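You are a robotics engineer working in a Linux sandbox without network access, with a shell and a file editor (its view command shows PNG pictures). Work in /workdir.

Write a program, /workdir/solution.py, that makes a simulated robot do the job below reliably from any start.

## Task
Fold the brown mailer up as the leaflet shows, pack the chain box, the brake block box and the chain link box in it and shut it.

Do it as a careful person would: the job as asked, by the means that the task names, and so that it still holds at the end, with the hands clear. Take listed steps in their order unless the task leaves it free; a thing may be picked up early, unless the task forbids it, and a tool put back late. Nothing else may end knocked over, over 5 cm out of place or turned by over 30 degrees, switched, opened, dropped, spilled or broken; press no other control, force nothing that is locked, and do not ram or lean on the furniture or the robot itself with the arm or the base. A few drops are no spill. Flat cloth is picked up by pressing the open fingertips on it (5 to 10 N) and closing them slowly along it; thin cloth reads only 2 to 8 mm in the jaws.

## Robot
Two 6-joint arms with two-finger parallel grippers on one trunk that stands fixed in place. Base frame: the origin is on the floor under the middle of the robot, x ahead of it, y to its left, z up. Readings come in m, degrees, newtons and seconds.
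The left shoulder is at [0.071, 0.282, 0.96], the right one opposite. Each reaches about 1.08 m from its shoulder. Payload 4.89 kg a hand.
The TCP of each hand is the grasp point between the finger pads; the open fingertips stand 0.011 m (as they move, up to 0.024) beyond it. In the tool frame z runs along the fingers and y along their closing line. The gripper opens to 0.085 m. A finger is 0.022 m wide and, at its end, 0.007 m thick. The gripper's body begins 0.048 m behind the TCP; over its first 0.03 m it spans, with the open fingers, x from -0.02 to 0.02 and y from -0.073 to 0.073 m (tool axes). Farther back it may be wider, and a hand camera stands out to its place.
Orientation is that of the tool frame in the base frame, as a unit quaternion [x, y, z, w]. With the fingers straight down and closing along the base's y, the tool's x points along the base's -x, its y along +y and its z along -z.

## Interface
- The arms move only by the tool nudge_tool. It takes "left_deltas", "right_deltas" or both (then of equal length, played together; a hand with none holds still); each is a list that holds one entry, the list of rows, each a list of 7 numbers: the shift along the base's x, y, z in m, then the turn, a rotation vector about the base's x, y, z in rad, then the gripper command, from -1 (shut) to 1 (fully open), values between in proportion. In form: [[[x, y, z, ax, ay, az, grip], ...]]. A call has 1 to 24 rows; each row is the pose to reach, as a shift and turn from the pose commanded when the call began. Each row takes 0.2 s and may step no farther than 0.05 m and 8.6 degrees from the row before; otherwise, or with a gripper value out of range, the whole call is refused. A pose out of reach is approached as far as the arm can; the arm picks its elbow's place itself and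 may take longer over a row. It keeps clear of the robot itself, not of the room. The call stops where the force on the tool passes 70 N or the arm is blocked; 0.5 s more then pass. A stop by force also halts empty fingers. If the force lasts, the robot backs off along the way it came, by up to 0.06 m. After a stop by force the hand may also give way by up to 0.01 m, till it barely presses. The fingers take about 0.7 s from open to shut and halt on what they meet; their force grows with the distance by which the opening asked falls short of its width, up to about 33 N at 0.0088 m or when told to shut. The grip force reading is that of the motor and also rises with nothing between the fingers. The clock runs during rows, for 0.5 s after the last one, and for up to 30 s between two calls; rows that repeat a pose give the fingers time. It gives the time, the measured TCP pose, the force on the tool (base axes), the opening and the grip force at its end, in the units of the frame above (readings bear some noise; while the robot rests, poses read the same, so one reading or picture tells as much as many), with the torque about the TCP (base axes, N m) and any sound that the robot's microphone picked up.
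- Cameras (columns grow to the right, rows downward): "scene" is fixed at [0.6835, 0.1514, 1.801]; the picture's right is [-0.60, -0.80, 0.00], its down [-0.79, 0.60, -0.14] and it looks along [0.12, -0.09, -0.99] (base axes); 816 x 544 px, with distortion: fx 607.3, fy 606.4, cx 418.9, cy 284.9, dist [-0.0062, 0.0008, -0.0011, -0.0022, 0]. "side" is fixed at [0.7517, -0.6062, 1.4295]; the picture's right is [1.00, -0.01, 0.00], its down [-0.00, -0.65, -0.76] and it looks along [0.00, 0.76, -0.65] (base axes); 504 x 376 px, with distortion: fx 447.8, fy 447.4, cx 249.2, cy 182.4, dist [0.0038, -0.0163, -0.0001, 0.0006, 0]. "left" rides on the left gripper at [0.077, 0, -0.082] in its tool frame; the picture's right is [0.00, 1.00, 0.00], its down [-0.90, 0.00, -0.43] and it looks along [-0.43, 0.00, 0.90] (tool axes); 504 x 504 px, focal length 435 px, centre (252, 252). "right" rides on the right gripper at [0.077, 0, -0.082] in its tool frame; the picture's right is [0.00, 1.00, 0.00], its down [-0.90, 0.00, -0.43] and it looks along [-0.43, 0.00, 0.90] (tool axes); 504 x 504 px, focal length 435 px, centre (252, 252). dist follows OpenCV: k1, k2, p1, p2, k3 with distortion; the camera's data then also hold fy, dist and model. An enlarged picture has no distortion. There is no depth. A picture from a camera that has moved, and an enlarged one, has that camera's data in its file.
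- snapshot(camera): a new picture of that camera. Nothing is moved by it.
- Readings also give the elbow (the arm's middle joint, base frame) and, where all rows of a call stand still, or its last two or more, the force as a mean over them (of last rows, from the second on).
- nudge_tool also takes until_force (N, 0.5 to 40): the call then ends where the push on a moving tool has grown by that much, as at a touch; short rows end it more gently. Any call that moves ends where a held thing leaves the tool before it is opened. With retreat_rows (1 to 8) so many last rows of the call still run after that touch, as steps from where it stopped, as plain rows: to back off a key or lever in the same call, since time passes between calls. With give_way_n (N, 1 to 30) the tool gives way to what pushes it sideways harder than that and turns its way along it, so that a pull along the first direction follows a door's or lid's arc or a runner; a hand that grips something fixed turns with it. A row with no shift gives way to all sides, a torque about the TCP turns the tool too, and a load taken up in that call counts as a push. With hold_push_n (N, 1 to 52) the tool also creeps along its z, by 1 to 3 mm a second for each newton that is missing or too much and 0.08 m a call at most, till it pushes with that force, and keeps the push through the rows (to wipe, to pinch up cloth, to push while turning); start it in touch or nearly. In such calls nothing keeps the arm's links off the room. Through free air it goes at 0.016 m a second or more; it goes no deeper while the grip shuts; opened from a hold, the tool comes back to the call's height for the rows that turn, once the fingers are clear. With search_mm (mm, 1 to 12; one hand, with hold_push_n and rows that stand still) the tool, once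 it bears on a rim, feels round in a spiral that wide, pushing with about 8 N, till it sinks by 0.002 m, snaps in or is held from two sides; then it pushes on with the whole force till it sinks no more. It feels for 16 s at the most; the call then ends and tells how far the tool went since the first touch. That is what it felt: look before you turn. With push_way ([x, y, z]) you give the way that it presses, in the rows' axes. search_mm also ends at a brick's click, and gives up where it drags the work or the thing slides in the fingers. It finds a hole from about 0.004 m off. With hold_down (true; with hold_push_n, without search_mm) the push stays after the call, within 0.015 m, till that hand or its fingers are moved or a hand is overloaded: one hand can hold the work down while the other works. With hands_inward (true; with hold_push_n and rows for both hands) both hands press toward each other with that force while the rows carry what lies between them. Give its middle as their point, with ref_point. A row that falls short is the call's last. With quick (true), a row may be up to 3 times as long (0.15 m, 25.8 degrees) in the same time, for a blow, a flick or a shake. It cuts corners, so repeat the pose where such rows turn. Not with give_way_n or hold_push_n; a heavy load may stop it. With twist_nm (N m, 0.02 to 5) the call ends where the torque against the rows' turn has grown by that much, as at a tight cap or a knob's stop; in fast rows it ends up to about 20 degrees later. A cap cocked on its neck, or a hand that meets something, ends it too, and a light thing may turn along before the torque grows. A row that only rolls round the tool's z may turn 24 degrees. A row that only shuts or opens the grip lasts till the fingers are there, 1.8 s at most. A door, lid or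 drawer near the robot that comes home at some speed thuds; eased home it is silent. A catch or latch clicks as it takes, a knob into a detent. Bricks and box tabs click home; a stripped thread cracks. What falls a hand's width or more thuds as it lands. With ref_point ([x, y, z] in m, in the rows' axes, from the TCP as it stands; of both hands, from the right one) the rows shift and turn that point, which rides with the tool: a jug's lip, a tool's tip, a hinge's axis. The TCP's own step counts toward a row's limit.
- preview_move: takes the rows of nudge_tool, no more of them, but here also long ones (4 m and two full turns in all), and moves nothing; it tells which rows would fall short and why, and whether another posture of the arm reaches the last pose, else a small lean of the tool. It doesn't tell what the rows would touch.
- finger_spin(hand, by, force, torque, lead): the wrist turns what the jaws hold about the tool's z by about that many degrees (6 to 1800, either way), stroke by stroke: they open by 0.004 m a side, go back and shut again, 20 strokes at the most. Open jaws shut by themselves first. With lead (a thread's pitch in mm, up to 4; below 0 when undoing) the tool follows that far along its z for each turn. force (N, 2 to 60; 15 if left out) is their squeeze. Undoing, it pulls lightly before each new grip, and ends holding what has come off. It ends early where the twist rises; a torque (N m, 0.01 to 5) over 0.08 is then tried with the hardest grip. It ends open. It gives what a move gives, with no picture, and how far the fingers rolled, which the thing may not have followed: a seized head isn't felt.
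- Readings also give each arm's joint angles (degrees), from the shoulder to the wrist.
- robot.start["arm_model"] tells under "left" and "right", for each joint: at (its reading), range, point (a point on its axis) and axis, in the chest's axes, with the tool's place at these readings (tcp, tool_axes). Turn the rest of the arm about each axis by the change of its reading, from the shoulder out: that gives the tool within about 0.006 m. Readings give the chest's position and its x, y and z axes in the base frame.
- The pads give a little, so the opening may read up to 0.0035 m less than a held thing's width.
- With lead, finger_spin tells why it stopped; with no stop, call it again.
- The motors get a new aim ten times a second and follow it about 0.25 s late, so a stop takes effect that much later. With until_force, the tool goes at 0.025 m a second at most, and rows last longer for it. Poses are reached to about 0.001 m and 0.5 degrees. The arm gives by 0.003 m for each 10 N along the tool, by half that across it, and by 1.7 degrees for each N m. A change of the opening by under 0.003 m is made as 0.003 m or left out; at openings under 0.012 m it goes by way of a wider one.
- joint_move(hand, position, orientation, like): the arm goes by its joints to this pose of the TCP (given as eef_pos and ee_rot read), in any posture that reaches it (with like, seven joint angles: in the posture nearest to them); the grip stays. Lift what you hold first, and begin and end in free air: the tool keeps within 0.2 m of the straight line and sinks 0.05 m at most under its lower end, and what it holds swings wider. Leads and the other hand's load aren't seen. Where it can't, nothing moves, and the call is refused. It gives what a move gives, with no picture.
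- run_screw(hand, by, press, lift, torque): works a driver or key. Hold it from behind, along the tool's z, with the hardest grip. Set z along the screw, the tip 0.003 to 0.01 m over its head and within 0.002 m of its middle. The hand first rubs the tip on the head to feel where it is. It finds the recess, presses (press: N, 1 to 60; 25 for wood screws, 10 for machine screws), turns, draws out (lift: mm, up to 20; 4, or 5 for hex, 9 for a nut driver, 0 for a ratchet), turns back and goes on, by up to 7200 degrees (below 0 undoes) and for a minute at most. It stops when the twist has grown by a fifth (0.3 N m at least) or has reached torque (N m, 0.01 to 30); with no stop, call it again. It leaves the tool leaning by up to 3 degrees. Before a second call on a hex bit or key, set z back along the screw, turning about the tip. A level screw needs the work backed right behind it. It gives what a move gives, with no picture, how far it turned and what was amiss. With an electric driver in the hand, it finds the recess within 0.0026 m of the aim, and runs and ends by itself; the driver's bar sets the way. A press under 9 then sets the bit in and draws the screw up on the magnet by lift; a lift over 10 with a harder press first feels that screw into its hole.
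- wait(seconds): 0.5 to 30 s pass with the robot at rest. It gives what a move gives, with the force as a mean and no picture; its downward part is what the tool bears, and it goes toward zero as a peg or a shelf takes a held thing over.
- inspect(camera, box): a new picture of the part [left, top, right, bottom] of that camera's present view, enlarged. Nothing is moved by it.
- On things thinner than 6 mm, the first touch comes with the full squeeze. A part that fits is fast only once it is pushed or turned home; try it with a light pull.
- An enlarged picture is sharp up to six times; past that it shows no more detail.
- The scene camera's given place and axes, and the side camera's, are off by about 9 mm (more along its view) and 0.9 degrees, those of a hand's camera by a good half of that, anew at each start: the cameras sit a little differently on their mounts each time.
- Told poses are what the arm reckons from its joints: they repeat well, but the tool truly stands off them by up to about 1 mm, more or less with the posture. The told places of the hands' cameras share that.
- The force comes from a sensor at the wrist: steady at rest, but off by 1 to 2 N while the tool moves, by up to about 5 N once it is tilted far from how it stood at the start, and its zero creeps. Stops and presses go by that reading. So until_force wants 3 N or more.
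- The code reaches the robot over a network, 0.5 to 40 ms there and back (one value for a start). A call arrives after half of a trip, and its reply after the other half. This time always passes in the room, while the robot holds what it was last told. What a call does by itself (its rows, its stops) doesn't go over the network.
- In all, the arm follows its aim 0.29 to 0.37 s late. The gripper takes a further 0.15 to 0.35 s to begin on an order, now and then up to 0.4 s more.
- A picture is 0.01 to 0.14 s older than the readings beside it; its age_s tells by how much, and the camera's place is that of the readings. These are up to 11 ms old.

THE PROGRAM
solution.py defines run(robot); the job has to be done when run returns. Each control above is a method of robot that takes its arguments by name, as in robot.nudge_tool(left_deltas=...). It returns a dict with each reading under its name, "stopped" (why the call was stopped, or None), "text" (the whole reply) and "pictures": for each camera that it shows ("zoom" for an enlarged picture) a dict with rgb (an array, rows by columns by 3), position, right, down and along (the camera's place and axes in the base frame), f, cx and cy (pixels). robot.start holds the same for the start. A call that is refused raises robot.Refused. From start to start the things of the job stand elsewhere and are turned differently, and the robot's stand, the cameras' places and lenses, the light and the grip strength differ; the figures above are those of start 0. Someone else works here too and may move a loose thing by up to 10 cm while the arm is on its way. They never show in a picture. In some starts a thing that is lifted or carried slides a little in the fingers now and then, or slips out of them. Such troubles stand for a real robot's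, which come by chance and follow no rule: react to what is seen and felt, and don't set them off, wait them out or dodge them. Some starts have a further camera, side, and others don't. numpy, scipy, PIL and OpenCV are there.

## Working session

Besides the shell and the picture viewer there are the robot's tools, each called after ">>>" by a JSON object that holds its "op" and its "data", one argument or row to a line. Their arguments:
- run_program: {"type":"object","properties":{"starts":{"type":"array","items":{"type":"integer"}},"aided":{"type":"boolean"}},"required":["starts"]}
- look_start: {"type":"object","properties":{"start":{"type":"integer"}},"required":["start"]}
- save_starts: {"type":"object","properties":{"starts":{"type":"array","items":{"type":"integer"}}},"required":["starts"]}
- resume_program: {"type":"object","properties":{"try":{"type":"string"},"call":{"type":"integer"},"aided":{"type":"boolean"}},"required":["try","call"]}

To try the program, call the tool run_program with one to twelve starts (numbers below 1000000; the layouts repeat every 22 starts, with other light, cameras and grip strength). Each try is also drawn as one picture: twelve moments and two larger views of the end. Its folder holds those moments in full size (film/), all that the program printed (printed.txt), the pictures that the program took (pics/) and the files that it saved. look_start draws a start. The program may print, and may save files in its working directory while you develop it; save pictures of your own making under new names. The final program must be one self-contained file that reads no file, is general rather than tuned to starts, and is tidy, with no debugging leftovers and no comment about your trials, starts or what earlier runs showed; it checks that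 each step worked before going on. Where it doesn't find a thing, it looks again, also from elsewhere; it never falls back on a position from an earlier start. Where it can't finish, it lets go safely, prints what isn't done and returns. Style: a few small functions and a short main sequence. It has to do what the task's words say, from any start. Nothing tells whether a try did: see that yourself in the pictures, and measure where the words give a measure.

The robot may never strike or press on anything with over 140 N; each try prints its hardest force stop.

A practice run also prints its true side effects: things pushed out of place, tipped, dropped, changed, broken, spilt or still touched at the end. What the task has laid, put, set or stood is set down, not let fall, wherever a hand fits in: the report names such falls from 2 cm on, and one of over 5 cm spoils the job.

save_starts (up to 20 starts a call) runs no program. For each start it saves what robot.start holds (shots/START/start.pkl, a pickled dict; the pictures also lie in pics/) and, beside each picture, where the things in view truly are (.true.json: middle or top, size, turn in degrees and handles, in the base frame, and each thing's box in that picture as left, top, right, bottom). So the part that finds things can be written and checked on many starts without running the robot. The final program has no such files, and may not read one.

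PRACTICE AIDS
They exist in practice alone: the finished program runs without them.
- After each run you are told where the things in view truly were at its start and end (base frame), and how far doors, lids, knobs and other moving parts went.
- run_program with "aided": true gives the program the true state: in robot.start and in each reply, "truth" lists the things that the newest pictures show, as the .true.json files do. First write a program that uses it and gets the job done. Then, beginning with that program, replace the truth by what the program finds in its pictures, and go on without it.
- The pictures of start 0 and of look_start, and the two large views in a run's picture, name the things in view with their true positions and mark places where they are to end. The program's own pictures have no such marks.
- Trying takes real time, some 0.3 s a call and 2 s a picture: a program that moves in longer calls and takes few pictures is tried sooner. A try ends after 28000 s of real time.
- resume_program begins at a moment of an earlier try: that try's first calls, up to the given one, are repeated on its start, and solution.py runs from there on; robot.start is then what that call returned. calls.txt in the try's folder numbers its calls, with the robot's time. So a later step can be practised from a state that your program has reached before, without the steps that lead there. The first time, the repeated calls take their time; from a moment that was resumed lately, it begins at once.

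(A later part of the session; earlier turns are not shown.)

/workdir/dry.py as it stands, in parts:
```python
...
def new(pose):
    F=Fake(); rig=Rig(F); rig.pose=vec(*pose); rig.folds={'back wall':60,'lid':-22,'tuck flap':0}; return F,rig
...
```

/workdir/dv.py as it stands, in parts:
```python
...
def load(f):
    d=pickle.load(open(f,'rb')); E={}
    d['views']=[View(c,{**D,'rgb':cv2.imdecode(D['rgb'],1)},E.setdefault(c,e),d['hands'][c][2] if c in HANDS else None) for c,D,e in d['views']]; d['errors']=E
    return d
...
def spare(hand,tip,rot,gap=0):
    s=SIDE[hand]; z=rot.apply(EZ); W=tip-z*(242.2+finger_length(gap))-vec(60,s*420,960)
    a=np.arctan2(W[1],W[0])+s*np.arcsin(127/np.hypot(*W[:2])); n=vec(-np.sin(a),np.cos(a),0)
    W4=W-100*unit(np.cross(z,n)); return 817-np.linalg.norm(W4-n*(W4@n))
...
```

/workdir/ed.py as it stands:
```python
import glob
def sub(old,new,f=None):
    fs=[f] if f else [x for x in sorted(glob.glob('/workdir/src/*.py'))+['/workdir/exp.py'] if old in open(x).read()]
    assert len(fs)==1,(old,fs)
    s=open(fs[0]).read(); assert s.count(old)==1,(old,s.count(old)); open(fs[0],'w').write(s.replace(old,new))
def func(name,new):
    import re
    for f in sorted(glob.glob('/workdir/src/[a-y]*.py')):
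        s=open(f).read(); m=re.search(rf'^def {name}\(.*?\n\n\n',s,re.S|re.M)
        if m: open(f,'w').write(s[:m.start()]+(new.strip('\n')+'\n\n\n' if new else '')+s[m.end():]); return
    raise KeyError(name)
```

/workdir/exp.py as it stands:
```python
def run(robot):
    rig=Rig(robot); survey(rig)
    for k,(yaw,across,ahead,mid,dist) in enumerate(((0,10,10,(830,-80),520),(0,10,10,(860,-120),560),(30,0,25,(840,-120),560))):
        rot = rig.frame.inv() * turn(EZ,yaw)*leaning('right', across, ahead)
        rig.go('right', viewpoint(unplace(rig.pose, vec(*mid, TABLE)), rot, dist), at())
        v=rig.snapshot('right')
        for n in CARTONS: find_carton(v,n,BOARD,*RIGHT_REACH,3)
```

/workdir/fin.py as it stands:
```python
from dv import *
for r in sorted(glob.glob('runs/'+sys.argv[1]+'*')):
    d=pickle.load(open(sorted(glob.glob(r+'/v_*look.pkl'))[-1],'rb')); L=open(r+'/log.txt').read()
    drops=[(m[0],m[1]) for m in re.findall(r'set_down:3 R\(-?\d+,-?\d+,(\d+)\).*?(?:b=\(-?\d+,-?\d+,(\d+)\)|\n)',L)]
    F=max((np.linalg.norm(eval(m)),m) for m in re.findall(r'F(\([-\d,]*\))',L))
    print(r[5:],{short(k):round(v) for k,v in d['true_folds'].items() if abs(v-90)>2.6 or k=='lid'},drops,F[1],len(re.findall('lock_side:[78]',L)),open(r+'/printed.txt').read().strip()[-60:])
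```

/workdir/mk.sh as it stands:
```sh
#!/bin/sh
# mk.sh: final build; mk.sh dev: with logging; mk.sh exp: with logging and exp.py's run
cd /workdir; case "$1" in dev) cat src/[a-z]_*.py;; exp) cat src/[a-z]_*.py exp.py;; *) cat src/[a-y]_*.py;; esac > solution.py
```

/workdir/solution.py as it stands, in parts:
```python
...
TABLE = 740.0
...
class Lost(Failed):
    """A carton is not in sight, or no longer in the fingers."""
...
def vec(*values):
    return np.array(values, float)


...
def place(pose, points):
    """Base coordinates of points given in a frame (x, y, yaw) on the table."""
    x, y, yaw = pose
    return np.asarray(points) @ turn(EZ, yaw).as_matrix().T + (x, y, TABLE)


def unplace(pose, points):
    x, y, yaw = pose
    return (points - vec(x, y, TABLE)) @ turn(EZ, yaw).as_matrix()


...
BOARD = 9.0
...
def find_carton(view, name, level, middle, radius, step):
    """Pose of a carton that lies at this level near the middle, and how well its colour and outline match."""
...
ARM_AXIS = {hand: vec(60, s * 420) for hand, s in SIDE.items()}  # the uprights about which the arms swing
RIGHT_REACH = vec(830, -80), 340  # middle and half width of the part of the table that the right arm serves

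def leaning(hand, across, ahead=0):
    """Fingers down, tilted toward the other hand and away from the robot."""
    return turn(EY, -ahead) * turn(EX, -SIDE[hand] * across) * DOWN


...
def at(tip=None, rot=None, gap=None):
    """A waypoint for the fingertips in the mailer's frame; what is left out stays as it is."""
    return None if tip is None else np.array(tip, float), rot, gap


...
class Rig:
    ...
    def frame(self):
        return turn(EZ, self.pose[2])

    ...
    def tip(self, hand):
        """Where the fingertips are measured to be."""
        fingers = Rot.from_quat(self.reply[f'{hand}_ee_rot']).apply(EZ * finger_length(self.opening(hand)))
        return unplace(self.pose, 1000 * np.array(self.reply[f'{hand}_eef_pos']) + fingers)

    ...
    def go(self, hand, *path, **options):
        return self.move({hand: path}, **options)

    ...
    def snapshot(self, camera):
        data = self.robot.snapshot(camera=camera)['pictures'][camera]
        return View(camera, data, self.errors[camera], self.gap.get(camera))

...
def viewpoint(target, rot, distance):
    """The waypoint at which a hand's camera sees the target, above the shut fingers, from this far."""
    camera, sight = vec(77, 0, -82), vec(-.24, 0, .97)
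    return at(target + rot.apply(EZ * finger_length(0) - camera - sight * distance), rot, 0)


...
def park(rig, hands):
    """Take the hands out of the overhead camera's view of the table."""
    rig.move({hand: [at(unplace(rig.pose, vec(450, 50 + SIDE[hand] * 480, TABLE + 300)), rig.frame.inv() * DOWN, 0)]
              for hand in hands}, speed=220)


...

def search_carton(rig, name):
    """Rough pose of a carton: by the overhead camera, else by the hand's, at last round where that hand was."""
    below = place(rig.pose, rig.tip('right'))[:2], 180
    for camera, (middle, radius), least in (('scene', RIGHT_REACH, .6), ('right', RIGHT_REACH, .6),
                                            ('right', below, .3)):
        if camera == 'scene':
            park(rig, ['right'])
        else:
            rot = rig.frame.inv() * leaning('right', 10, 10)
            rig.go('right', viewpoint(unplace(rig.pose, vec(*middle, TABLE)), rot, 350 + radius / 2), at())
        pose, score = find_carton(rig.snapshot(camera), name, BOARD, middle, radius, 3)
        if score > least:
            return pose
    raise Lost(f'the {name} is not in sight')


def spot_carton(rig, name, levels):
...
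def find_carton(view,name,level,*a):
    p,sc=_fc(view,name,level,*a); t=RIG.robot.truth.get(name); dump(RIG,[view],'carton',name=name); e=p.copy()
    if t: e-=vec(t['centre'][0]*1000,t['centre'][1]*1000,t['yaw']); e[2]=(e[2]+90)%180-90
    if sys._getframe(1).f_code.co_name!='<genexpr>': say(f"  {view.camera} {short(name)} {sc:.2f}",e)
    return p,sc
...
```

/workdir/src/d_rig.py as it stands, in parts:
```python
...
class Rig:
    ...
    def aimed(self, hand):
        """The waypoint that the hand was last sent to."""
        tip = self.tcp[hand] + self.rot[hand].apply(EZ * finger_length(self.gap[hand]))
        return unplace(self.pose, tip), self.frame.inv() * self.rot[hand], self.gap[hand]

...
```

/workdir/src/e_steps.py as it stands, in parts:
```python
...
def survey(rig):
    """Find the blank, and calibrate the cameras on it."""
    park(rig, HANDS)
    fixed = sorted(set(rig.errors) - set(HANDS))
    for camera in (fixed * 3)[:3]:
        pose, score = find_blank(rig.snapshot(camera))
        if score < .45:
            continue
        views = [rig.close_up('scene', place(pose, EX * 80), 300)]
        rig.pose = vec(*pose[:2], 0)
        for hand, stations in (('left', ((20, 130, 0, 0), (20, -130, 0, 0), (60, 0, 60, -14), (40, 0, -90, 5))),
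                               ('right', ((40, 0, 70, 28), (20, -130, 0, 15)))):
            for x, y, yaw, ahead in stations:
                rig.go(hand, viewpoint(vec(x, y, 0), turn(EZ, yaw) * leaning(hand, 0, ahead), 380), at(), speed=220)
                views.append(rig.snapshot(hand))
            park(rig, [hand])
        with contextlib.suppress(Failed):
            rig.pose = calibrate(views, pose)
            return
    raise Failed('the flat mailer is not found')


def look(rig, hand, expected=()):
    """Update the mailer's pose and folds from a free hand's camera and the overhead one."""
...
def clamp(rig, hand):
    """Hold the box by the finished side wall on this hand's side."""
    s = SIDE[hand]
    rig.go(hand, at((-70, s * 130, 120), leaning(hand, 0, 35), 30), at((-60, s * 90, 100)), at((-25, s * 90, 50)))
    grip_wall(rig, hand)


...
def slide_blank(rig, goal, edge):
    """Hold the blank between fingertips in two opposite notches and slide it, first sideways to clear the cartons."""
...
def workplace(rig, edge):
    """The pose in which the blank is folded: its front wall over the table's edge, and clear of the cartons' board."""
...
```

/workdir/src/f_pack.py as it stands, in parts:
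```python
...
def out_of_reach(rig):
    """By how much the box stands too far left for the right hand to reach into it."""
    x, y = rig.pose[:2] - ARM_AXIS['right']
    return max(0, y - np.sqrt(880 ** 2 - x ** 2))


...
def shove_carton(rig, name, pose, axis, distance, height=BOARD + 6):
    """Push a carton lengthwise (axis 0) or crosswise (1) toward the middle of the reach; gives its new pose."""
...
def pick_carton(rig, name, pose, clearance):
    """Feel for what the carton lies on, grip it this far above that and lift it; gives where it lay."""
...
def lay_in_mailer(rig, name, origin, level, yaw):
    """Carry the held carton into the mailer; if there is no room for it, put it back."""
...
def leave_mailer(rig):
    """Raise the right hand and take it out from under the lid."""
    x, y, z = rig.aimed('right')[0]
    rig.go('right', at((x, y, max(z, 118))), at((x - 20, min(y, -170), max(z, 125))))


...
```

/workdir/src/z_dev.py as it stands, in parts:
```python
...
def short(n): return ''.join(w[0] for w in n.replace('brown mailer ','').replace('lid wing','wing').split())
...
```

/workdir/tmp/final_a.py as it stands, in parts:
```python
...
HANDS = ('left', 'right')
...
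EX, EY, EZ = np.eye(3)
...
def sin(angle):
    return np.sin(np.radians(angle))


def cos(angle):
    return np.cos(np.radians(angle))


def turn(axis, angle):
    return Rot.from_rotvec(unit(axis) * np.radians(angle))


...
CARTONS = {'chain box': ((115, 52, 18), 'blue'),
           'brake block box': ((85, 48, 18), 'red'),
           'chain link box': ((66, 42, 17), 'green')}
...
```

```bash
cd /workdir && python3 - <<'E'
from ed import *
func('search_carton','''
def search_carton(rig, name):
    """Rough pose of a carton: from overhead, else by the hand's camera from two sides, at last round where it was."""
    last_place = place(rig.pose, rig.tip('right'))[:2], 180
    for lean, (middle, radius), least in ((None, RIGHT_REACH, .8), ((10, 25), RIGHT_REACH, .8),
                                          ((35, 0), RIGHT_REACH, .72), ((10, 10), last_place, .3)):
        if lean:
            rot = rig.frame.inv() * leaning('right', *lean)
            rig.go('right', viewpoint(unplace(rig.pose, vec(*middle, TABLE)), rot, 350 + radius / 2), at())
        else:
            park(rig, ['right'])
        pose, score = find_carton(rig.snapshot('right' if lean else 'scene'), name, BOARD, middle, radius, 3)
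        if score > least:
            return pose
    raise Lost(f'the {name} is not in sight')
''')
sub("RIGHT_REACH = vec(830, -80), 340","RIGHT_REACH = vec(780, -130), 360")
E
sh mk.sh; awk 'length>120' solution.py; sh mk.sh dev
```

```text
(no output)
```

>>> {"op": "run_program", "data": {
  "starts": [108,110,71,79,76,68,72,67],
  "aided": true
}}

```text
start 108: the program ran to its end; ended at 702 s after 323 calls; force stops 0; side effects: none; picture: runs/080_start108/film.png
truly, at the start (base frame, m): brown mailer middle [0.756, 0.227, 0.741], turned -110.0 degrees; chain box middle [0.932, -0.122, 0.758], turned -98.0 degrees; brown mailer inside top [0.76, 0.226, 0.743], turned -110.0 degrees; brake block box middle [0.844, -0.113, 0.758], turned -103.0 degrees; chain link box middle [0.762, -0.09, 0.757], turned -96.0 degrees; brown mailer front wall middle [0.669, 0.259, 0.741], turned to -0.0 degrees (shut 90.0, open 0.0); brown mailer left front ear middle [0.71, 0.367, 0.741], turned to -0.0 degrees (shut 90.0, open 0.0); brown mailer left outer wall middle [0.801, 0.349, 0.741], turned to -0.0 degrees (shut 90.0, open 0.0); brown mailer right front ear middle [0.63, 0.151, 0.741], turned to -0.0 degrees (shut 90.0, open 0.0); brown mailer left wall top middle [0.815, 0.386, 0.741], turned to 0.0 degrees (shut 90.0, open 0.0); brown mailer left inner wall middle [0.829, 0.423, 0.741], turned to 0.0 degrees (shut 90.0, open 0.0); brown mailer right outer wall middle [0.711, 0.105, 0.741], turned to -0.0 degrees (shut 90.0, open 0.0); brown mailer back wall middle [0.843, 0.195, 0.741], turned to -0.0 degrees (shut 90.0, open 0.0); brown mailer left back ear middle [0.882, 0.303, 0.741], turned to 0.0 degrees (shut 90.0, open 0.0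); brown mailer right wall top middle [0.697, 0.068, 0.741], turned to 0.0 degrees (shut 90.0, open 0.0); brown mailer right back ear middle [0.802, 0.087, 0.741], turned to 0.0 degrees (shut 90.0, open 0.0)
truly, at the end (base frame, m): brown mailer middle [0.72, 0.152, 0.741], turned -89.0 degrees; chain box middle [0.72, 0.145, 0.752], turned -89.0 degrees; brown mailer inside top [0.724, 0.152, 0.743], turned -89.0 degrees; brake block box middle [0.724, 0.142, 0.77], turned -179.0 degrees; chain link box middle [0.723, 0.142, 0.787], turned -179.0 degrees
truly, parts that move: brown mailer front wall turns from 90 (shut) to 0 (open) degrees: -0 at the start, -3.9 to 138.4 on the way, 89.3 at the end; brown mailer left front ear turns from 90 (shut) to 0 (open) degrees: -0 at the start, -6.7 to 164.9 on the way, 89.5 at the end; brown mailer left outer wall turns from 90 (shut) to 0 (open) degrees: -0 at the start, -0 to 90.4 on the way, 89.6 at the end; brown mailer right front ear turns from 90 (shut) to 0 (open) degrees: -0 at the start, -6.7 to 163.9 on the way, 89.5 at the end; brown mailer left wall top turns from 90 (shut) to 0 (open) degrees: 0 at the start, -0.2 to 94.4 on the way, 91.3 at the end; brown mailer left inner wall turns from 90 (shut) to 0 (open) degrees: 0 at the start, 0 to 149.3 on the way, 88.1 at the end; brown mailer right outer wall turns from 90 (shut) to 0 (open) degrees: -0 at the start, -0 to 90.4 on the way, 89.6 at the end; brown mailer back wall turns from 90 (shut) to 0 (open) degrees: -0 at the start, -0.7 to 130.5 on the way, 91 at the end
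The mailer is folded, packed and shut.

start 110: the program ran to its end; ended at 692 s after 308 calls; force stops 0; side effects: none; picture: runs/080_start110/film.png
truly, at the start (base frame, m): brown mailer middle [0.781, 0.225, 0.741], turned -74.0 degrees; chain box middle [0.736, -0.157, 0.758], turned 105.0 degrees; brown mailer inside top [0.785, 0.226, 0.743], turned -74.0 degrees; brake block box middle [0.82, -0.133, 0.758], turned 100.0 degrees; chain link box middle [0.905, -0.123, 0.757], turned 107.0 degrees; brown mailer left front ear middle [0.662, 0.311, 0.741], turned to -0.0 degrees (shut 90.0, open 0.0); brown mailer left outer wall middle [0.745, 0.35, 0.741], turned to -0.0 degrees (shut 90.0, open 0.0); brown mailer left wall top middle [0.734, 0.389, 0.741], turned to 0.0 degrees (shut 90.0, open 0.0); brown mailer front wall middle [0.692, 0.2, 0.741], turned to 0.0 degrees (shut 90.0, open 0.0); brown mailer left inner wall middle [0.724, 0.426, 0.741], turned to 0.0 degrees (shut 90.0, open 0.0); brown mailer left back ear middle [0.838, 0.361, 0.741], turned to 0.0 degrees (shut 90.0, open 0.0); brown mailer right front ear middle [0.725, 0.089, 0.741], turned to -0.0 degrees (shut 90.0, open 0.0); brown mailer back wall middle [0.871, 0.251, 0.741], turned to -0.0 degrees (shut 90.0, open 0.0); brown mailer right outer wall middle [0.817, 0.1, 0.741], turned to -0.0 degrees (shut 90.0, open 0.0); order board middle [0.821, -0.138, 0.744], turned 103.0 degrees; brown mailer left lid wing middle [0.928, 0.381, 0.741], turned to 0.0 degrees (shut 90.0, open 0.0)
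truly, at the end (base frame, m): brown mailer middle [0.663, 0.205, 0.741], turned -88.0 degrees; chain box middle [0.662, 0.196, 0.752], turned 93.0 degrees; brown mailer inside top [0.667, 0.205, 0.743], turned -88.0 degrees; brake block box middle [0.665, 0.194, 0.77], turned 2.0 degrees; chain link box middle [0.667, 0.193, 0.787], turned 2.0 degrees; brown mailer left wall top middle [0.66, 0.295, 0.814], turned to 91.9 degrees (shut 90.0, open 0.0); brown mailer left front ear middle [0.628, 0.294, 0.777], turned to 89.5 degrees (shut 90.0, open 0.0); brown mailer left outer wall middle [0.66, 0.298, 0.778], turned to 89.6 degrees (shut 90.0, open 0.0); brown mailer left lid wing middle [0.662, 0.284, 0.786], turned to 94.9 degrees (shut 90.0, open 0.0); brown mailer left inner wall middle [0.66, 0.291, 0.778], turned to 87.6 degrees (shut 90.0, open 0.0); brown mailer left back ear middle [0.691, 0.296, 0.776], turned to 89.5 degrees (shut 90.0, open 0.0)
truly, parts that move: brown mailer left front ear turns from 90 (shut) to 0 (open) degrees: -0 at the start, -4.8 to 164.5 on the way, 89.5 at the end; brown mailer left outer wall turns from 90 (shut) to 0 (open) degrees: -0 at the start, -0 to 90.4 on the way, 89.6 at the end; brown mailer left wall top turns from 90 (shut) to 0 (open) degrees: 0 at the start, -0.2 to 94.4 on the way, 91.9 at the end; brown mailer front wall turns from 90 (shut) to 0 (open) degrees: 0 at the start, -4.1 to 137.3 on the way, 89.3 at the end; brown mailer left inner wall turns from 90 (shut) to 0 (open) degrees: 0 at the start, 0 to 150 on the way, 87.6 at the end; brown mailer left back ear turns from 90 (shut) to 0 (open) degrees: 0 at the start, 0 to 162.5 on the way, 89.5 at the end; brown mailer right front ear turns from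 90 (shut) to 0 (open) degrees: -0 at the start, -4.8 to 166 on the way, 89.5 at the end; brown mailer back wall turns from 90 (shut) to 0 (open) degrees: -0 at the start, -0.9 to 129.8 on the way, 91 at the end
The mailer is folded, packed and shut.

start 71: the program ran to its end; ended at 727 s after 328 calls; force stops 0; side effects: none; picture: runs/080_start71/film.png
truly, at the start (base frame, m): brown mailer middle [0.755, 0.317, 0.741], turned -84.0 degrees; chain box middle [0.774, 0.001, 0.758], turned -2.0 degrees; brown mailer inside top [0.758, 0.318, 0.743], turned -84.0 degrees; brake block box middle [0.773, -0.088, 0.758], turned -7.0 degrees; chain link box middle [0.758, -0.172, 0.757], turned 0.0 degrees; brown mailer front wall middle [0.662, 0.307, 0.741], turned to 0.0 degrees (shut 90.0, open 0.0); brown mailer left front ear middle [0.651, 0.422, 0.741], turned to -0.0 degrees (shut 90.0, open 0.0); brown mailer right front ear middle [0.676, 0.193, 0.741], turned to -0.0 degrees (shut 90.0, open 0.0); brown mailer left outer wall middle [0.741, 0.446, 0.741], turned to -0.0 degrees (shut 90.0, open 0.0); order board middle [0.768, -0.087, 0.744], turned -4.0 degrees; brown mailer left wall top middle [0.737, 0.486, 0.741], turned to 0.0 degrees (shut 90.0, open 0.0); brown mailer right outer wall middle [0.768, 0.188, 0.741], turned to -0.0 degrees (shut 90.0, open 0.0); brown mailer left inner wall middle [0.732, 0.525, 0.741], turned to 0.0 degrees (shut 90.0, open 0.0); brown mailer back wall middle [0.847, 0.327, 0.741], turned to -0.0 degrees (shut 90.0, open 0.0); brown mailer left back ear middle [0.833, 0.441, 0.741], turned to 0.0 degrees (shut 90.0, open 0.0); brown mailer right wall top middle [0.772, 0.148, 0.741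], turned to 0.0 degrees (shut 90.0, open 0.0)
truly, at the end (base frame, m): brown mailer middle [0.669, 0.208, 0.741], turned -90.0 degrees; chain box middle [0.668, 0.199, 0.752], turned 88.0 degrees; brown mailer inside top [0.673, 0.208, 0.743], turned -90.0 degrees; brake block box middle [0.673, 0.197, 0.77], turned 1.0 degrees; chain link box middle [0.672, 0.198, 0.787], turned 0.0 degrees; brown mailer left wall top middle [0.669, 0.298, 0.814], turned to 91.7 degrees (shut 90.0, open 0.0); brown mailer left front ear middle [0.637, 0.298, 0.777], turned to 89.5 degrees (shut 90.0, open 0.0); brown mailer left outer wall middle [0.668, 0.301, 0.778], turned to 89.6 degrees (shut 90.0, open 0.0); brown mailer left lid wing middle [0.67, 0.288, 0.787], turned to 93.4 degrees (shut 90.0, open 0.0); brown mailer left inner wall middle [0.669, 0.294, 0.778], turned to 87.7 degrees (shut 90.0, open 0.0); brown mailer left back ear middle [0.699, 0.298, 0.776], turned to 89.5 degrees (shut 90.0, open 0.0)
truly, parts that move: brown mailer front wall turns from 90 (shut) to 0 (open) degrees: 0 at the start, -4.4 to 138.3 on the way, 89.3 at the end; brown mailer left front ear turns from 90 (shut) to 0 (open) degrees: -0 at the start, -6.5 to 165.4 on the way, 89.5 at the end; brown mailer right front ear turns from 90 (shut) to 0 (open) degrees: -0 at the start, -6.5 to 165.5 on the way, 89.5 at the end; brown mailer left outer wall turns from 90 (shut) to 0 (open) degrees: -0 at the start, -0 to 90.4 on the way, 89.6 at the end; brown mailer left wall top turns from 90 (shut) to 0 (open) degrees: 0 at the start, -0.2 to 95 on the way, 91.7 at the end; brown mailer right outer wall turns from 90 (shut) to 0 (open) degrees: -0 at the start, -0.1 to 90.4 on the way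, 89.6 at the end; brown mailer left inner wall turns from 90 (shut) to 0 (open) degrees: 0 at the start, 0 to 149.7 on the way, 87.7 at the end; brown mailer back wall turns from 90 (shut) to 0 (open) degrees: -0 at the start, -1.3 to 130.2 on the way, 91 at the end
Looking again: the carton is not in the fingers.
The mailer is folded, packed and shut.

start 79: the program ran to its end; ended at 35 s after 20 calls; force stops 0; side effects: none; picture: runs/080_start79/film.png
truly, at the start (base frame, m): brown mailer middle [0.76, 0.342, 0.741], turned -99.0 degrees; chain box middle [0.695, -0.043, 0.758], turned 75.0 degrees; brown mailer inside top [0.764, 0.342, 0.743], turned -99.0 degrees; brake block box middle [0.78, -0.064, 0.758], turned 70.0 degrees; chain link box middle [0.859, -0.097, 0.757], turned 77.0 degrees; brown mailer right front ear middle [0.651, 0.244, 0.741], turned to -0.0 degrees (shut 90.0, open 0.0); brown mailer front wall middle [0.669, 0.357, 0.741], turned to 0.0 degrees (shut 90.0, open 0.0); brown mailer left front ear middle [0.688, 0.471, 0.741], turned to -0.0 degrees (shut 90.0, open 0.0); brown mailer right outer wall middle [0.739, 0.214, 0.741], turned to -0.0 degrees (shut 90.0, open 0.0); brown mailer right wall top middle [0.733, 0.175, 0.741], turned to 0.0 degrees (shut 90.0, open 0.0); brown mailer right inner wall middle [0.726, 0.136, 0.741], turned to 0.0 degrees (shut 90.0, open 0.0); brown mailer left outer wall middle [0.781, 0.471, 0.741], turned to -0.0 degrees (shut 90.0, open 0.0); order board middle [0.779, -0.069, 0.744], turned 73.0 degrees; brown mailer right back ear middle [0.832, 0.214, 0.741], turned to 0.0 degrees (shut 90.0, open 0.0); brown mailer back wall middle [0.852, 0.327, 0.741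], turned to -0.0 degrees (shut 90.0, open 0.0); brown mailer left wall top middle [0.788, 0.51, 0.741], turned to 0.0 degrees (shut 90.0, open 0.0)
truly, at the end (base frame, m): brown mailer middle [0.76, 0.342, 0.741], turned -99.0 degrees; chain box middle [0.695, -0.043, 0.758], turned 75.0 degrees; brown mailer inside top [0.764, 0.342, 0.743], turned -99.0 degrees; brake block box middle [0.78, -0.064, 0.758], turned 70.0 degrees; chain link box middle [0.859, -0.097, 0.757], turned 77.0 degrees; brown mailer left front ear middle [0.688, 0.471, 0.741], turned to -0.0 degrees (shut 90.0, open 0.0); brown mailer front wall middle [0.669, 0.357, 0.741], turned to 0.0 degrees (shut 90.0, open 0.0)
truly, parts that move: brown mailer right front ear turns from 90 (shut) to 0 (open) degrees: -0 at the start, -0 to -0 on the way, -0 at the end; brown mailer front wall turns from 90 (shut) to 0 (open) degrees: 0 at the start, 0 to 0 on the way, 0 at the end; brown mailer left front ear turns from 90 (shut) to 0 (open) degrees: -0 at the start, -0 to -0 on the way, -0 at the end; brown mailer right outer wall turns from 90 (shut) to 0 (open) degrees: -0 at the start, -0 to -0 on the way, -0 at the end; brown mailer right wall top turns from 90 (shut) to 0 (open) degrees: 0 at the start, 0 to 0 on the way, 0 at the end; brown mailer right inner wall turns from 90 (shut) to 0 (open) degrees: 0 at the start, 0 to 0 on the way, 0 at the end; brown mailer left outer wall turns from 90 (shut) to 0 (open) degrees: -0 at the start, -0 to -0 on the way, -0 at the end; brown mailer right back ear turns from 90 (shut) to 0 (open) degrees: 0 at the start, 0 to 0 on the way, 0 at the end
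Stopped: the arm stopped: out of reach. Not done: finding the mailer, raising its front and back walls, folding its ears in, locking its side walls, packing the three boxes, shutting the lid.

start 76: the program ran to its end; ended at 712 s after 320 calls; force stops 0; side effects: none; picture: runs/080_start76/film.png
truly, at the start (base frame, m): brown mailer middle [0.775, 0.222, 0.741], turned -73.0 degrees; chain box middle [0.692, -0.272, 0.758], turned 163.0 degrees; brown mailer inside top [0.778, 0.224, 0.743], turned -73.0 degrees; brake block box middle [0.717, -0.187, 0.758], turned 158.0 degrees; chain link box middle [0.753, -0.11, 0.757], turned 165.0 degrees; brown mailer left front ear middle [0.653, 0.305, 0.741], turned to -0.0 degrees (shut 90.0, open 0.0); brown mailer front wall middle [0.686, 0.195, 0.741], turned to 0.0 degrees (shut 90.0, open 0.0); brown mailer left outer wall middle [0.736, 0.346, 0.741], turned to -0.0 degrees (shut 90.0, open 0.0); brown mailer left wall top middle [0.724, 0.385, 0.741], turned to 0.0 degrees (shut 90.0, open 0.0); brown mailer left inner wall middle [0.712, 0.422, 0.741], turned to 0.0 degrees (shut 90.0, open 0.0); brown mailer left back ear middle [0.828, 0.36, 0.741], turned to 0.0 degrees (shut 90.0, open 0.0); brown mailer back wall middle [0.864, 0.25, 0.741], turned to -0.0 degrees (shut 90.0, open 0.0); brown mailer right front ear middle [0.722, 0.085, 0.741], turned to -0.0 degrees (shut 90.0, open 0.0); brown mailer right outer wall middle [0.814, 0.098, 0.741], turned to -0.0 degrees (shut 90.0, open 0.0); brown mailer right back ear middle [0.896, 0.14, 0.741], turned to 0.0 degrees (shut 90.0, open 0.0); brown mailer right wall top middle [0.825, 0.06, 0.741], turned to 0.0 degrees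 (shut 90.0, open 0.0)
truly, at the end (base frame, m): brown mailer middle [0.675, 0.202, 0.741], turned -88.0 degrees; chain box middle [0.674, 0.195, 0.752], turned -87.0 degrees; brown mailer inside top [0.679, 0.202, 0.743], turned -88.0 degrees; brake block box middle [0.676, 0.192, 0.77], turned -178.0 degrees; chain link box middle [0.678, 0.191, 0.787], turned -178.0 degrees; brown mailer left wall top middle [0.672, 0.292, 0.814], turned to 92.0 degrees (shut 90.0, open 0.0); brown mailer left front ear middle [0.64, 0.291, 0.777], turned to 89.5 degrees (shut 90.0, open 0.0); brown mailer left outer wall middle [0.671, 0.296, 0.778], turned to 89.6 degrees (shut 90.0, open 0.0); brown mailer left lid wing middle [0.673, 0.282, 0.786], turned to 95.3 degrees (shut 90.0, open 0.0); brown mailer left inner wall middle [0.672, 0.289, 0.778], turned to 87.5 degrees (shut 90.0, open 0.0); brown mailer left back ear middle [0.702, 0.293, 0.776], turned to 89.5 degrees (shut 90.0, open 0.0)
truly, parts that move: brown mailer left front ear turns from 90 (shut) to 0 (open) degrees: -0 at the start, -4.4 to 164.6 on the way, 89.5 at the end; brown mailer front wall turns from 90 (shut) to 0 (open) degrees: 0 at the start, -4.1 to 137 on the way, 89.3 at the end; brown mailer left outer wall turns from 90 (shut) to 0 (open) degrees: -0 at the start, -0 to 90.4 on the way, 89.6 at the end; brown mailer left wall top turns from 90 (shut) to 0 (open) degrees: 0 at the start, -0.3 to 94.9 on the way, 92 at the end; brown mailer left inner wall turns from 90 (shut) to 0 (open) degrees: 0 at the start, 0 to 149.6 on the way, 87.5 at the end; brown mailer left back ear turns from 90 (shut) to 0 (open) degrees: 0 at the start, 0 to 163 on the way, 89.5 at the end; brown mailer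 back wall turns from 90 (shut) to 0 (open) degrees: -0 at the start, -0.8 to 130.8 on the way, 91 at the end; brown mailer right front ear turns from 90 (shut) to 0 (open) degrees: -0 at the start, -4.4 to 163.4 on the way, 89.5 at the end
Looking again: the carton is not in the fingers.
The mailer is folded, packed and shut.

start 68: the program ran to its end; ended at 675 s after 309 calls; force stops 0; side effects: none; picture: runs/080_start68/film.png
truly, at the start (base frame, m): brown mailer middle [0.763, 0.29, 0.741], turned -73.0 degrees; chain box middle [0.699, -0.152, 0.758], turned 83.0 degrees; brown mailer inside top [0.767, 0.291, 0.743], turned -73.0 degrees; brake block box middle [0.786, -0.162, 0.758], turned 78.0 degrees; chain link box middle [0.869, -0.184, 0.757], turned 85.0 degrees; order board middle [0.786, -0.167, 0.744], turned 81.0 degrees; brown mailer left front ear middle [0.642, 0.373, 0.741], turned to -0.0 degrees (shut 90.0, open 0.0); brown mailer left outer wall middle [0.725, 0.414, 0.741], turned to -0.0 degrees (shut 90.0, open 0.0); brown mailer front wall middle [0.675, 0.262, 0.741], turned to 0.0 degrees (shut 90.0, open 0.0); brown mailer left wall top middle [0.714, 0.452, 0.741], turned to 0.0 degrees (shut 90.0, open 0.0); brown mailer left inner wall middle [0.702, 0.489, 0.741], turned to 0.0 degrees (shut 90.0, open 0.0); brown mailer left back ear middle [0.817, 0.426, 0.741], turned to 0.0 degrees (shut 90.0, open 0.0); brown mailer back wall middle [0.852, 0.317, 0.741], turned to -0.0 degrees (shut 90.0, open 0.0); brown mailer right front ear middle [0.709, 0.153, 0.741], turned to -0.0 degrees (shut 90.0, open 0.0); brown mailer right outer wall middle [0.801, 0.165, 0.741], turned to -0.0 degrees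 (shut 90.0, open 0.0); brown mailer left lid wing middle [0.907, 0.448, 0.741], turned to 0.0 degrees (shut 90.0, open 0.0)
truly, at the end (base frame, m): brown mailer middle [0.669, 0.203, 0.741], turned -88.0 degrees; chain box middle [0.669, 0.192, 0.752], turned 92.0 degrees; brown mailer inside top [0.673, 0.203, 0.743], turned -88.0 degrees; brake block box middle [0.67, 0.193, 0.77], turned 2.0 degrees; chain link box middle [0.669, 0.193, 0.787], turned 2.0 degrees; brown mailer left wall top middle [0.666, 0.293, 0.814], turned to 91.5 degrees (shut 90.0, open 0.0); brown mailer left front ear middle [0.635, 0.292, 0.777], turned to 89.5 degrees (shut 90.0, open 0.0); brown mailer left outer wall middle [0.666, 0.296, 0.778], turned to 89.6 degrees (shut 90.0, open 0.0); brown mailer left lid wing middle [0.668, 0.282, 0.786], turned to 95.3 degrees (shut 90.0, open 0.0); brown mailer left inner wall middle [0.666, 0.289, 0.778], turned to 87.9 degrees (shut 90.0, open 0.0); brown mailer left back ear middle [0.697, 0.294, 0.776], turned to 89.5 degrees (shut 90.0, open 0.0)
truly, parts that move: brown mailer left front ear turns from 90 (shut) to 0 (open) degrees: -0 at the start, -6.1 to 164.4 on the way, 89.5 at the end; brown mailer left outer wall turns from 90 (shut) to 0 (open) degrees: -0 at the start, -0 to 90.5 on the way, 89.6 at the end; brown mailer front wall turns from 90 (shut) to 0 (open) degrees: 0 at the start, -4.4 to 138.1 on the way, 89.3 at the end; brown mailer left wall top turns from 90 (shut) to 0 (open) degrees: 0 at the start, -0.3 to 94.6 on the way, 91.5 at the end; brown mailer left inner wall turns from 90 (shut) to 0 (open) degrees: 0 at the start, 0 to 150.7 on the way, 87.9 at the end; brown mailer left back ear turns from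 90 (shut) to 0 (open) degrees: 0 at the start, 0 to 163.3 on the way, 89.5 at the end; brown mailer back wall turns from 90 (shut) to 0 (open) degrees: -0 at the start, -1.2 to 130.2 on the way, 91 at the end; brown mailer right front ear turns from 90 (shut) to 0 (open) degrees: -0 at the start, -6.1 to 164.1 on the way, 89.5 at the end
The mailer is folded, packed and shut.

start 72: the program ran to its end; ended at 676 s after 309 calls; force stops 0; side effects: none; picture: runs/080_start72/film.png
truly, at the start (base frame, m): brown mailer middle [0.755, 0.229, 0.741], turned -75.0 degrees; chain box middle [0.881, -0.161, 0.758], turned -93.0 degrees; brown mailer inside top [0.759, 0.23, 0.743], turned -75.0 degrees; brake block box middle [0.793, -0.157, 0.758], turned -98.0 degrees; chain link box middle [0.71, -0.14, 0.757], turned -91.0 degrees; brown mailer left front ear middle [0.636, 0.316, 0.741], turned to -0.0 degrees (shut 90.0, open 0.0); brown mailer left outer wall middle [0.721, 0.354, 0.741], turned to -0.0 degrees (shut 90.0, open 0.0); brown mailer left wall top middle [0.711, 0.393, 0.741], turned to 0.0 degrees (shut 90.0, open 0.0); brown mailer front wall middle [0.666, 0.204, 0.741], turned to 0.0 degrees (shut 90.0, open 0.0); brown mailer left inner wall middle [0.7, 0.43, 0.741], turned to 0.0 degrees (shut 90.0, open 0.0); brown mailer left back ear middle [0.813, 0.364, 0.741], turned to 0.0 degrees (shut 90.0, open 0.0); brown mailer back wall middle [0.845, 0.253, 0.741], turned to -0.0 degrees (shut 90.0, open 0.0); brown mailer right front ear middle [0.697, 0.093, 0.741], turned to -0.0 degrees (shut 90.0, open 0.0); brown mailer left lid wing middle [0.904, 0.382, 0.741], turned to 0.0 degrees (shut 90.0, open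 0.0); brown mailer right outer wall middle [0.789, 0.103, 0.741], turned to -0.0 degrees (shut 90.0, open 0.0); brown mailer lid middle [0.933, 0.277, 0.741], turned to -0.0 degrees (shut 90.0, open 0.0)
truly, at the end (base frame, m): brown mailer middle [0.666, 0.21, 0.741], turned -89.0 degrees; chain box middle [0.667, 0.203, 0.752], turned -88.0 degrees; brown mailer inside top [0.67, 0.21, 0.743], turned -89.0 degrees; brake block box middle [0.671, 0.2, 0.77], turned -180.0 degrees; chain link box middle [0.669, 0.2, 0.787], turned -179.0 degrees; brown mailer left wall top middle [0.665, 0.3, 0.814], turned to 91.7 degrees (shut 90.0, open 0.0); brown mailer left front ear middle [0.633, 0.299, 0.777], turned to 89.5 degrees (shut 90.0, open 0.0); brown mailer left outer wall middle [0.665, 0.303, 0.778], turned to 89.6 degrees (shut 90.0, open 0.0); brown mailer left inner wall middle [0.665, 0.296, 0.778], turned to 87.7 degrees (shut 90.0, open 0.0); brown mailer left lid wing middle [0.667, 0.289, 0.785], turned to 94.9 degrees (shut 90.0, open 0.0); brown mailer left back ear middle [0.695, 0.3, 0.776], turned to 89.5 degrees (shut 90.0, open 0.0)
truly, parts that move: brown mailer left front ear turns from 90 (shut) to 0 (open) degrees: -0 at the start, -5 to 164.5 on the way, 89.5 at the end; brown mailer left outer wall turns from 90 (shut) to 0 (open) degrees: -0 at the start, -0 to 90.4 on the way, 89.6 at the end; brown mailer left wall top turns from 90 (shut) to 0 (open) degrees: 0 at the start, -0.3 to 94.7 on the way, 91.7 at the end; brown mailer front wall turns from 90 (shut) to 0 (open) degrees: 0 at the start, -4.5 to 137.4 on the way, 89.3 at the end; brown mailer left inner wall turns from 90 (shut) to 0 (open) degrees: 0 at the start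, 0 to 149.6 on the way, 87.7 at the end; brown mailer left back ear turns from 90 (shut) to 0 (open) degrees: 0 at the start, 0 to 161.7 on the way, 89.5 at the end; brown mailer back wall turns from 90 (shut) to 0 (open) degrees: -0 at the start, -1.5 to 130.3 on the way, 91 at the end; brown mailer right front ear turns from 90 (shut) to 0 (open) degrees: -0 at the start, -5 to 164.6 on the way, 89.5 at the end
The mailer is folded, packed and shut.

start 67: the program ran to its end; ended at 704 s after 309 calls; force stops 0; side effects: none; picture: runs/080_start67/film.png
truly, at the start (base frame, m): brown mailer middle [0.771, 0.308, 0.741], turned -102.0 degrees; chain box middle [0.929, -0.073, 0.758], turned -86.0 degrees; brown mailer inside top [0.775, 0.307, 0.743], turned -102.0 degrees; brake block box middle [0.841, -0.081, 0.758], turned -91.0 degrees; chain link box middle [0.756, -0.076, 0.757], turned -84.0 degrees; brown mailer front wall middle [0.68, 0.327, 0.741], turned to -0.0 degrees (shut 90.0, open 0.0); brown mailer right front ear middle [0.658, 0.214, 0.741], turned to -0.0 degrees (shut 90.0, open 0.0); brown mailer left front ear middle [0.705, 0.44, 0.741], turned to -0.0 degrees (shut 90.0, open 0.0); brown mailer right outer wall middle [0.744, 0.181, 0.741], turned to -0.0 degrees (shut 90.0, open 0.0); brown mailer left outer wall middle [0.798, 0.435, 0.741], turned to -0.0 degrees (shut 90.0, open 0.0); brown mailer right wall top middle [0.736, 0.142, 0.741], turned to 0.0 degrees (shut 90.0, open 0.0); brown mailer left wall top middle [0.806, 0.474, 0.741], turned to 0.0 degrees (shut 90.0, open 0.0); brown mailer back wall middle [0.862, 0.289, 0.741], turned to -0.0 degrees (shut 90.0, open 0.0); brown mailer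 right inner wall middle [0.728, 0.103, 0.741], turned to 0.0 degrees (shut 90.0, open 0.0); brown mailer right back ear middle [0.837, 0.176, 0.741], turned to 0.0 degrees (shut 90.0, open 0.0); brown mailer left back ear middle [0.884, 0.402, 0.741], turned to 0.0 degrees (shut 90.0, open 0.0)
truly, at the end (base frame, m): brown mailer middle [0.722, 0.151, 0.741], turned -88.0 degrees; chain box middle [0.723, 0.146, 0.752], turned -88.0 degrees; brown mailer inside top [0.726, 0.151, 0.743], turned -88.0 degrees; brake block box middle [0.726, 0.143, 0.77], turned -178.0 degrees; chain link box middle [0.727, 0.143, 0.787], turned -179.0 degrees
truly, parts that move: brown mailer front wall turns from 90 (shut) to 0 (open) degrees: -0 at the start, -4 to 137.3 on the way, 89.3 at the end; brown mailer right front ear turns from 90 (shut) to 0 (open) degrees: -0 at the start, -4.9 to 165.3 on the way, 89.5 at the end; brown mailer left front ear turns from 90 (shut) to 0 (open) degrees: -0 at the start, -4.9 to 162.5 on the way, 89.5 at the end; brown mailer right outer wall turns from 90 (shut) to 0 (open) degrees: -0 at the start, -0 to 90.4 on the way, 89.6 at the end; brown mailer left outer wall turns from 90 (shut) to 0 (open) degrees: -0 at the start, -0 to 90.4 on the way, 89.6 at the end; brown mailer right wall top turns from 90 (shut) to 0 (open) degrees: 0 at the start, -0.3 to 94 on the way, 89.2 at the end; brown mailer left wall top turns from 90 (shut) to 0 (open) degrees: 0 at the start, -0.2 to 94.9 on the way, 91.7 at the end; brown mailer back wall turns from 90 (shut) to 0 (open) degrees: -0 at the start, -0.8 to 129.7 on the way, 91 at the end
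The mailer is folded, packed and shut.
```

```bash
cd /workdir; rm -rf tmp/src_080; cp -r src tmp/src_080; grep -v 'snap\|insp' runs/080_start79/log.txt | cut -c1-260; python3 fin.py 080 2>&1 | cut -c1-150
```

```text
1 park:2 L(449,530,300) R(450,-429,300) M=760,342,-9
4 survey:13 L(6,130,262) M=-24,-34,-9
6 survey:13 L(6,-130,263)
8 survey:13 L(84,43,258)
10 survey:13 L(40,37,260)
12 park:2 L(-334,155,300)
13 survey:13 R(-7,-127,225)
15 survey:13 R(-57,-130,247) >> right hand out of reach, approached as far as the arm can: row 9 (row 9: joint 3 at its end (1 is at the shoulder); short by 0.005 m and 7.0 degrees)
16 release:4 R(-57,-130,247) o14.7
17 back_out:1 R(-69,-133,280) o14.7 >> right hand out of reach, approached as far as the arm can: row 3 (row 3: joint 3 at its end (1 is at the shoulder); short by 0.008 m and 0.0 degrees)
18 rise:2 R(-69,-133,280) o14.7
19 park:2 R(-334,-806,300)
20 park:2 L(-334,155,300)
080_start108 {'lw': 95, 'l': 91, 'rw': 95} [('27', '28'), ('23', '30'), ('40', '30')] (-13,1,49) 0 The mailer is folded, packed and shut.
080_start110 {'lw': 95, 'l': 90, 'rw': 97} [('29', '28'), ('22', '30'), ('40', '48')] (-6,-6,49) 0 The mailer is folded, packed and shut.
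080_start67 {'lw': 95, 'l': 90, 'rw': 95} [('27', '30'), ('24', '12'), ('41', '47')] (-6,-9,50) 0 The mailer is folded, packed and shut.
080_start68 {'lw': 95, 'l': 91, 'rw': 95} [('28', '27'), ('22', '30'), ('40', '47')] (-7,4,48) 0 The mailer is folded, packed and shut.
080_start71 {'lw': 93, 'l': 90, 'rw': 94} [('29', '28'), ('24', '30'), ('41', '47')] (-9,-1,48) 0 s not in the fingers.
The mailer is folded, packed and shut.
080_start72 {'lw': 95, 'l': 91, 'rw': 95} [('28', '29'), ('22', '30'), ('40', '30')] (-7,-6,50) 0 The mailer is folded, packed and shut.
080_start76 {'lw': 95, 'l': 90, 'rw': 94} [('25', '27'), ('23', '31'), ('40', '48')] (-10,2,50) 0 s not in the fingers.
The mailer is folded, packed and shut.
Traceback (most recent call last):
  File "/workdir/fin.py", line 3, in <module>
    d=pickle.load(open(sorted(glob.glob(r+'/v_*look.pkl'))[-1],'rb')); L=open(r+'/log.txt').read()
                       ~~~~~~~~~~~~~~~~~~~~~~~~~~~~~~~~~~~^^^^
IndexError: list index out of range
```

```bash
cd /workdir && cat > dry2.py <<'E'
exec(open('dry.py').read().split("for pose in")[0])
def layouts():
    for i in range(22):
        T=json.load(open(glob.glob(f'shots/{i}/pics/*scene.true.json')[0])); T={t['name']:t for t in [x for x in T.values() if isinstance(x,list)][0]}
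        P={n:vec(t['centre'][0]*1000,t['centre'][1]*1000,t['yaw']) for n,t in T.items() if n in CARTONS or n=='brown mailer'}
        P['brown mailer'][2]+=90
        yield i,P,650 if i in (1,16,20) else 600
if __name__=='__main__':
    for x,y in ((784,376),(760,342),(830,300),(800,300),(780,280),(800,70),(830,110),(780,140)):
        print((x,y),[round(spare(h,viewpoint(vec(x+a,y+b,TABLE),turn(EZ,yaw)*leaning(h,0,ah),380)[0],turn(EZ,yaw)*leaning(h,0,ah))) for h,S in (('left', ((20, 130, 0, 0), (20, -130, 0, 0), (60, 0, 60, -14), (40, 0, -90, 5))),('right', ((40, 0, 70, 28), (20, -130, 0, 15)))) for a,b,yaw,ah in S])
    for i,P,edge in layouts():
        F,rig=new(P['brown mailer']); dv.search_carton=lambda r,n:P[n]; park(rig,HANDS); g=workplace(rig,edge); slide_blank(rig,g,edge)
        print(i,P['brown mailer'],g,{k[1]:round(v) for k,v in F.worst.items() if v<40})
E
python3 dry2.py | grep -v LONG
```

```text
(784, 376) [121, 107, 18, 95, 22, -12]
(760, 342) [146, 120, 42, 117, 61, 27]
(830, 300) [83, 47, -22, 51, 30, 9]
(800, 300) [111, 74, 6, 79, 54, 30]
(780, 280) [129, 85, 24, 95, 81, 57]
(800, 70) [82, -20, -25, 33, 156, 163]
(830, 110) [65, -25, -43, 19, 115, 119]
(780, 140) [115, 30, 9, 71, 148, 142]
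0 [781. 225.  16.] [676. 215.   0.] {}
1 [771. 308. -12.] [726.  285.9   0. ] {'r': 13}
2 [763. 290.  17.] [676. 215.   0.] {}
3 [758. 265. -16.] [676.  275.7   0. ] {}
4 [709. 219.  -4.] [676.  236.6   0. ] {}
5 [755. 317.   6.] [676.  330.8   0. ] {}
6 [755. 229.  15.] [676.  222.8   0. ] {}
7 [770. 287.  12.] [676. 215.   0.] {}
8 [770. 237.  62.] [676. 215.   0.] {'r': 15}
9 [757. 157.   3.] [676. 215.   0.] {}
10 [775. 222.  17.] [676. 236.   0.] {}
11 [723. 216.  23.] [676. 215.   0.] {}
12 [752. 211.   0.] [676. 215.   0.] {}
13 [760. 342.  -9.] [676.  327.8   0. ] {}
14 [769. 220.   1.] [676. 231.   0.] {}
15 [757. 110.   9.] [676. 215.   0.] {}
16 [792. 215.  11.] [726.  224.2   0. ] {}
17 [748. 270.  -7.] [676.  264.9   0. ] {}
18 [738. 224. -10.] [676.  217.5   0. ] {}
19 [722. 280.  15.] [676.  271.2   0. ] {}
20 [756. 227. -20.] [726.  276.2   0. ] {'r': 12}
21 [733. 255.  11.] [676.  239.3   0. ] {}
```

```bash
cd /workdir && python3 - <<'E'
from ed import *
sub("rig.pose = vec(*pose[:2], 0)","rig.pose = np.clip(pose, (650, 170, 0), (765, 300, 0))  # keeps the viewpoints within reach")
sub("at((x, y, max(z, 118))), at((x - 20, min(y, -170), max(z, 125)))","at((.9 * x, y, max(z, 118))), at((.9 * x - 20, min(y, -170), max(z, 125)))")
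E
cat > dry3.py <<'E'
__name__='x'; exec(open('dry2.py').read())
rng=np.random.default_rng(0); W={}
def note(F,tag):
    for k,v in F.worst.items():
        if v<W.get(k,(999,))[0]: W[k]=(round(v),tag)
for x,y in itertools.product((650,765),(170,300)):
    F,rig=new((x,y,0)); park(rig,HANDS)
    for h,S in (('left', ((20, 130, 0, 0), (20, -130, 0, 0), (60, 0, 60, -14), (40, 0, -90, 5))),('right', ((40, 0, 70, 28), (20, -130, 0, 15)))):
        for a,b,yaw,ah in S: rig.go(h, viewpoint(vec(a,b,0), turn(EZ, yaw) * leaning(h, 0, ah), 380))
    note(F,(x,y))
for i,P,edge in layouts():
    for n in CARTONS:
        for k in range(5 if 'brake' in n else 1):
            a=rng.uniform(0,360); p=P[n]+(k>0)*vec(cos(a),sin(a),0)*rng.uniform(50,100); cur=[p]
            F,rig=new((edge+76,215,0)); rig.pose[1]-=out_of_reach(rig); rig.check_load=lambda:None; rig.snapshot=lambda c:None
            dv.find_carton=lambda *a:(cur[0],.5); dv.spot_carton=lambda *a:(cur[0],1,9)
            def sh(*a): cur[0]=shove_carton(*a); return cur[0]
            dv.shove_carton=sh; clamp(rig,'left'); dv.look(rig,'right')
            search_carton(rig,n); o=pick_carton(rig,n,p,2); tip=rig.aimed('right'); leave_mailer(rig); search_carton(rig,n); rig.go('right',tip)
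            lay_in_mailer(rig,n,o,3,90 if n=='chain box' else 0); leave_mailer(rig); search_carton(rig,n); note(F,(i,short(n),k,p))
for k,v in W.items():
    if v[0]<45: print(k,v)
E
python3 dry3.py | sort | uniq -c | grep -v LONG; python3 dry3.py | grep -c LONG
```

```text
      1 ('<module>', 'l') (27, (765, 170))
      1 ('<module>', 'r') (16, (1, 'bbb', 2, array([896.3, -71.1, -91. ])))
      1 ('close_in', 'r') (8, (1, 'bbb', 2, array([896.3, -71.1, -91. ])))
      1 ('lay_in_mailer', 'r') (17, (19, 'clb', 0, array([957., -59., 102.])))
      1 ('leave_mailer', 'r') (18, (1, 'bbb', 2, array([896.3, -71.1, -91. ])))
      1 ('pick_carton', 'r') (16, (1, 'bbb', 2, array([896.3, -71.1, -91. ])))
      1 ('set_down', 'r') (43, (20, 'clb', 0, array([762., -90., -96.])))
      1 ('shove_carton', 'r') (12, (8, 'clb', 0, array([ 978., -119.,  116.])))
0
```

```bash
cd /workdir && sh mk.sh && awk 'length>120' solution.py; python3 -B -c "import solution" && cp solution.py tmp/final_b.py; rm -rf tmp/src_b; cp -r src tmp/src_b
```

```text
(no output)
```

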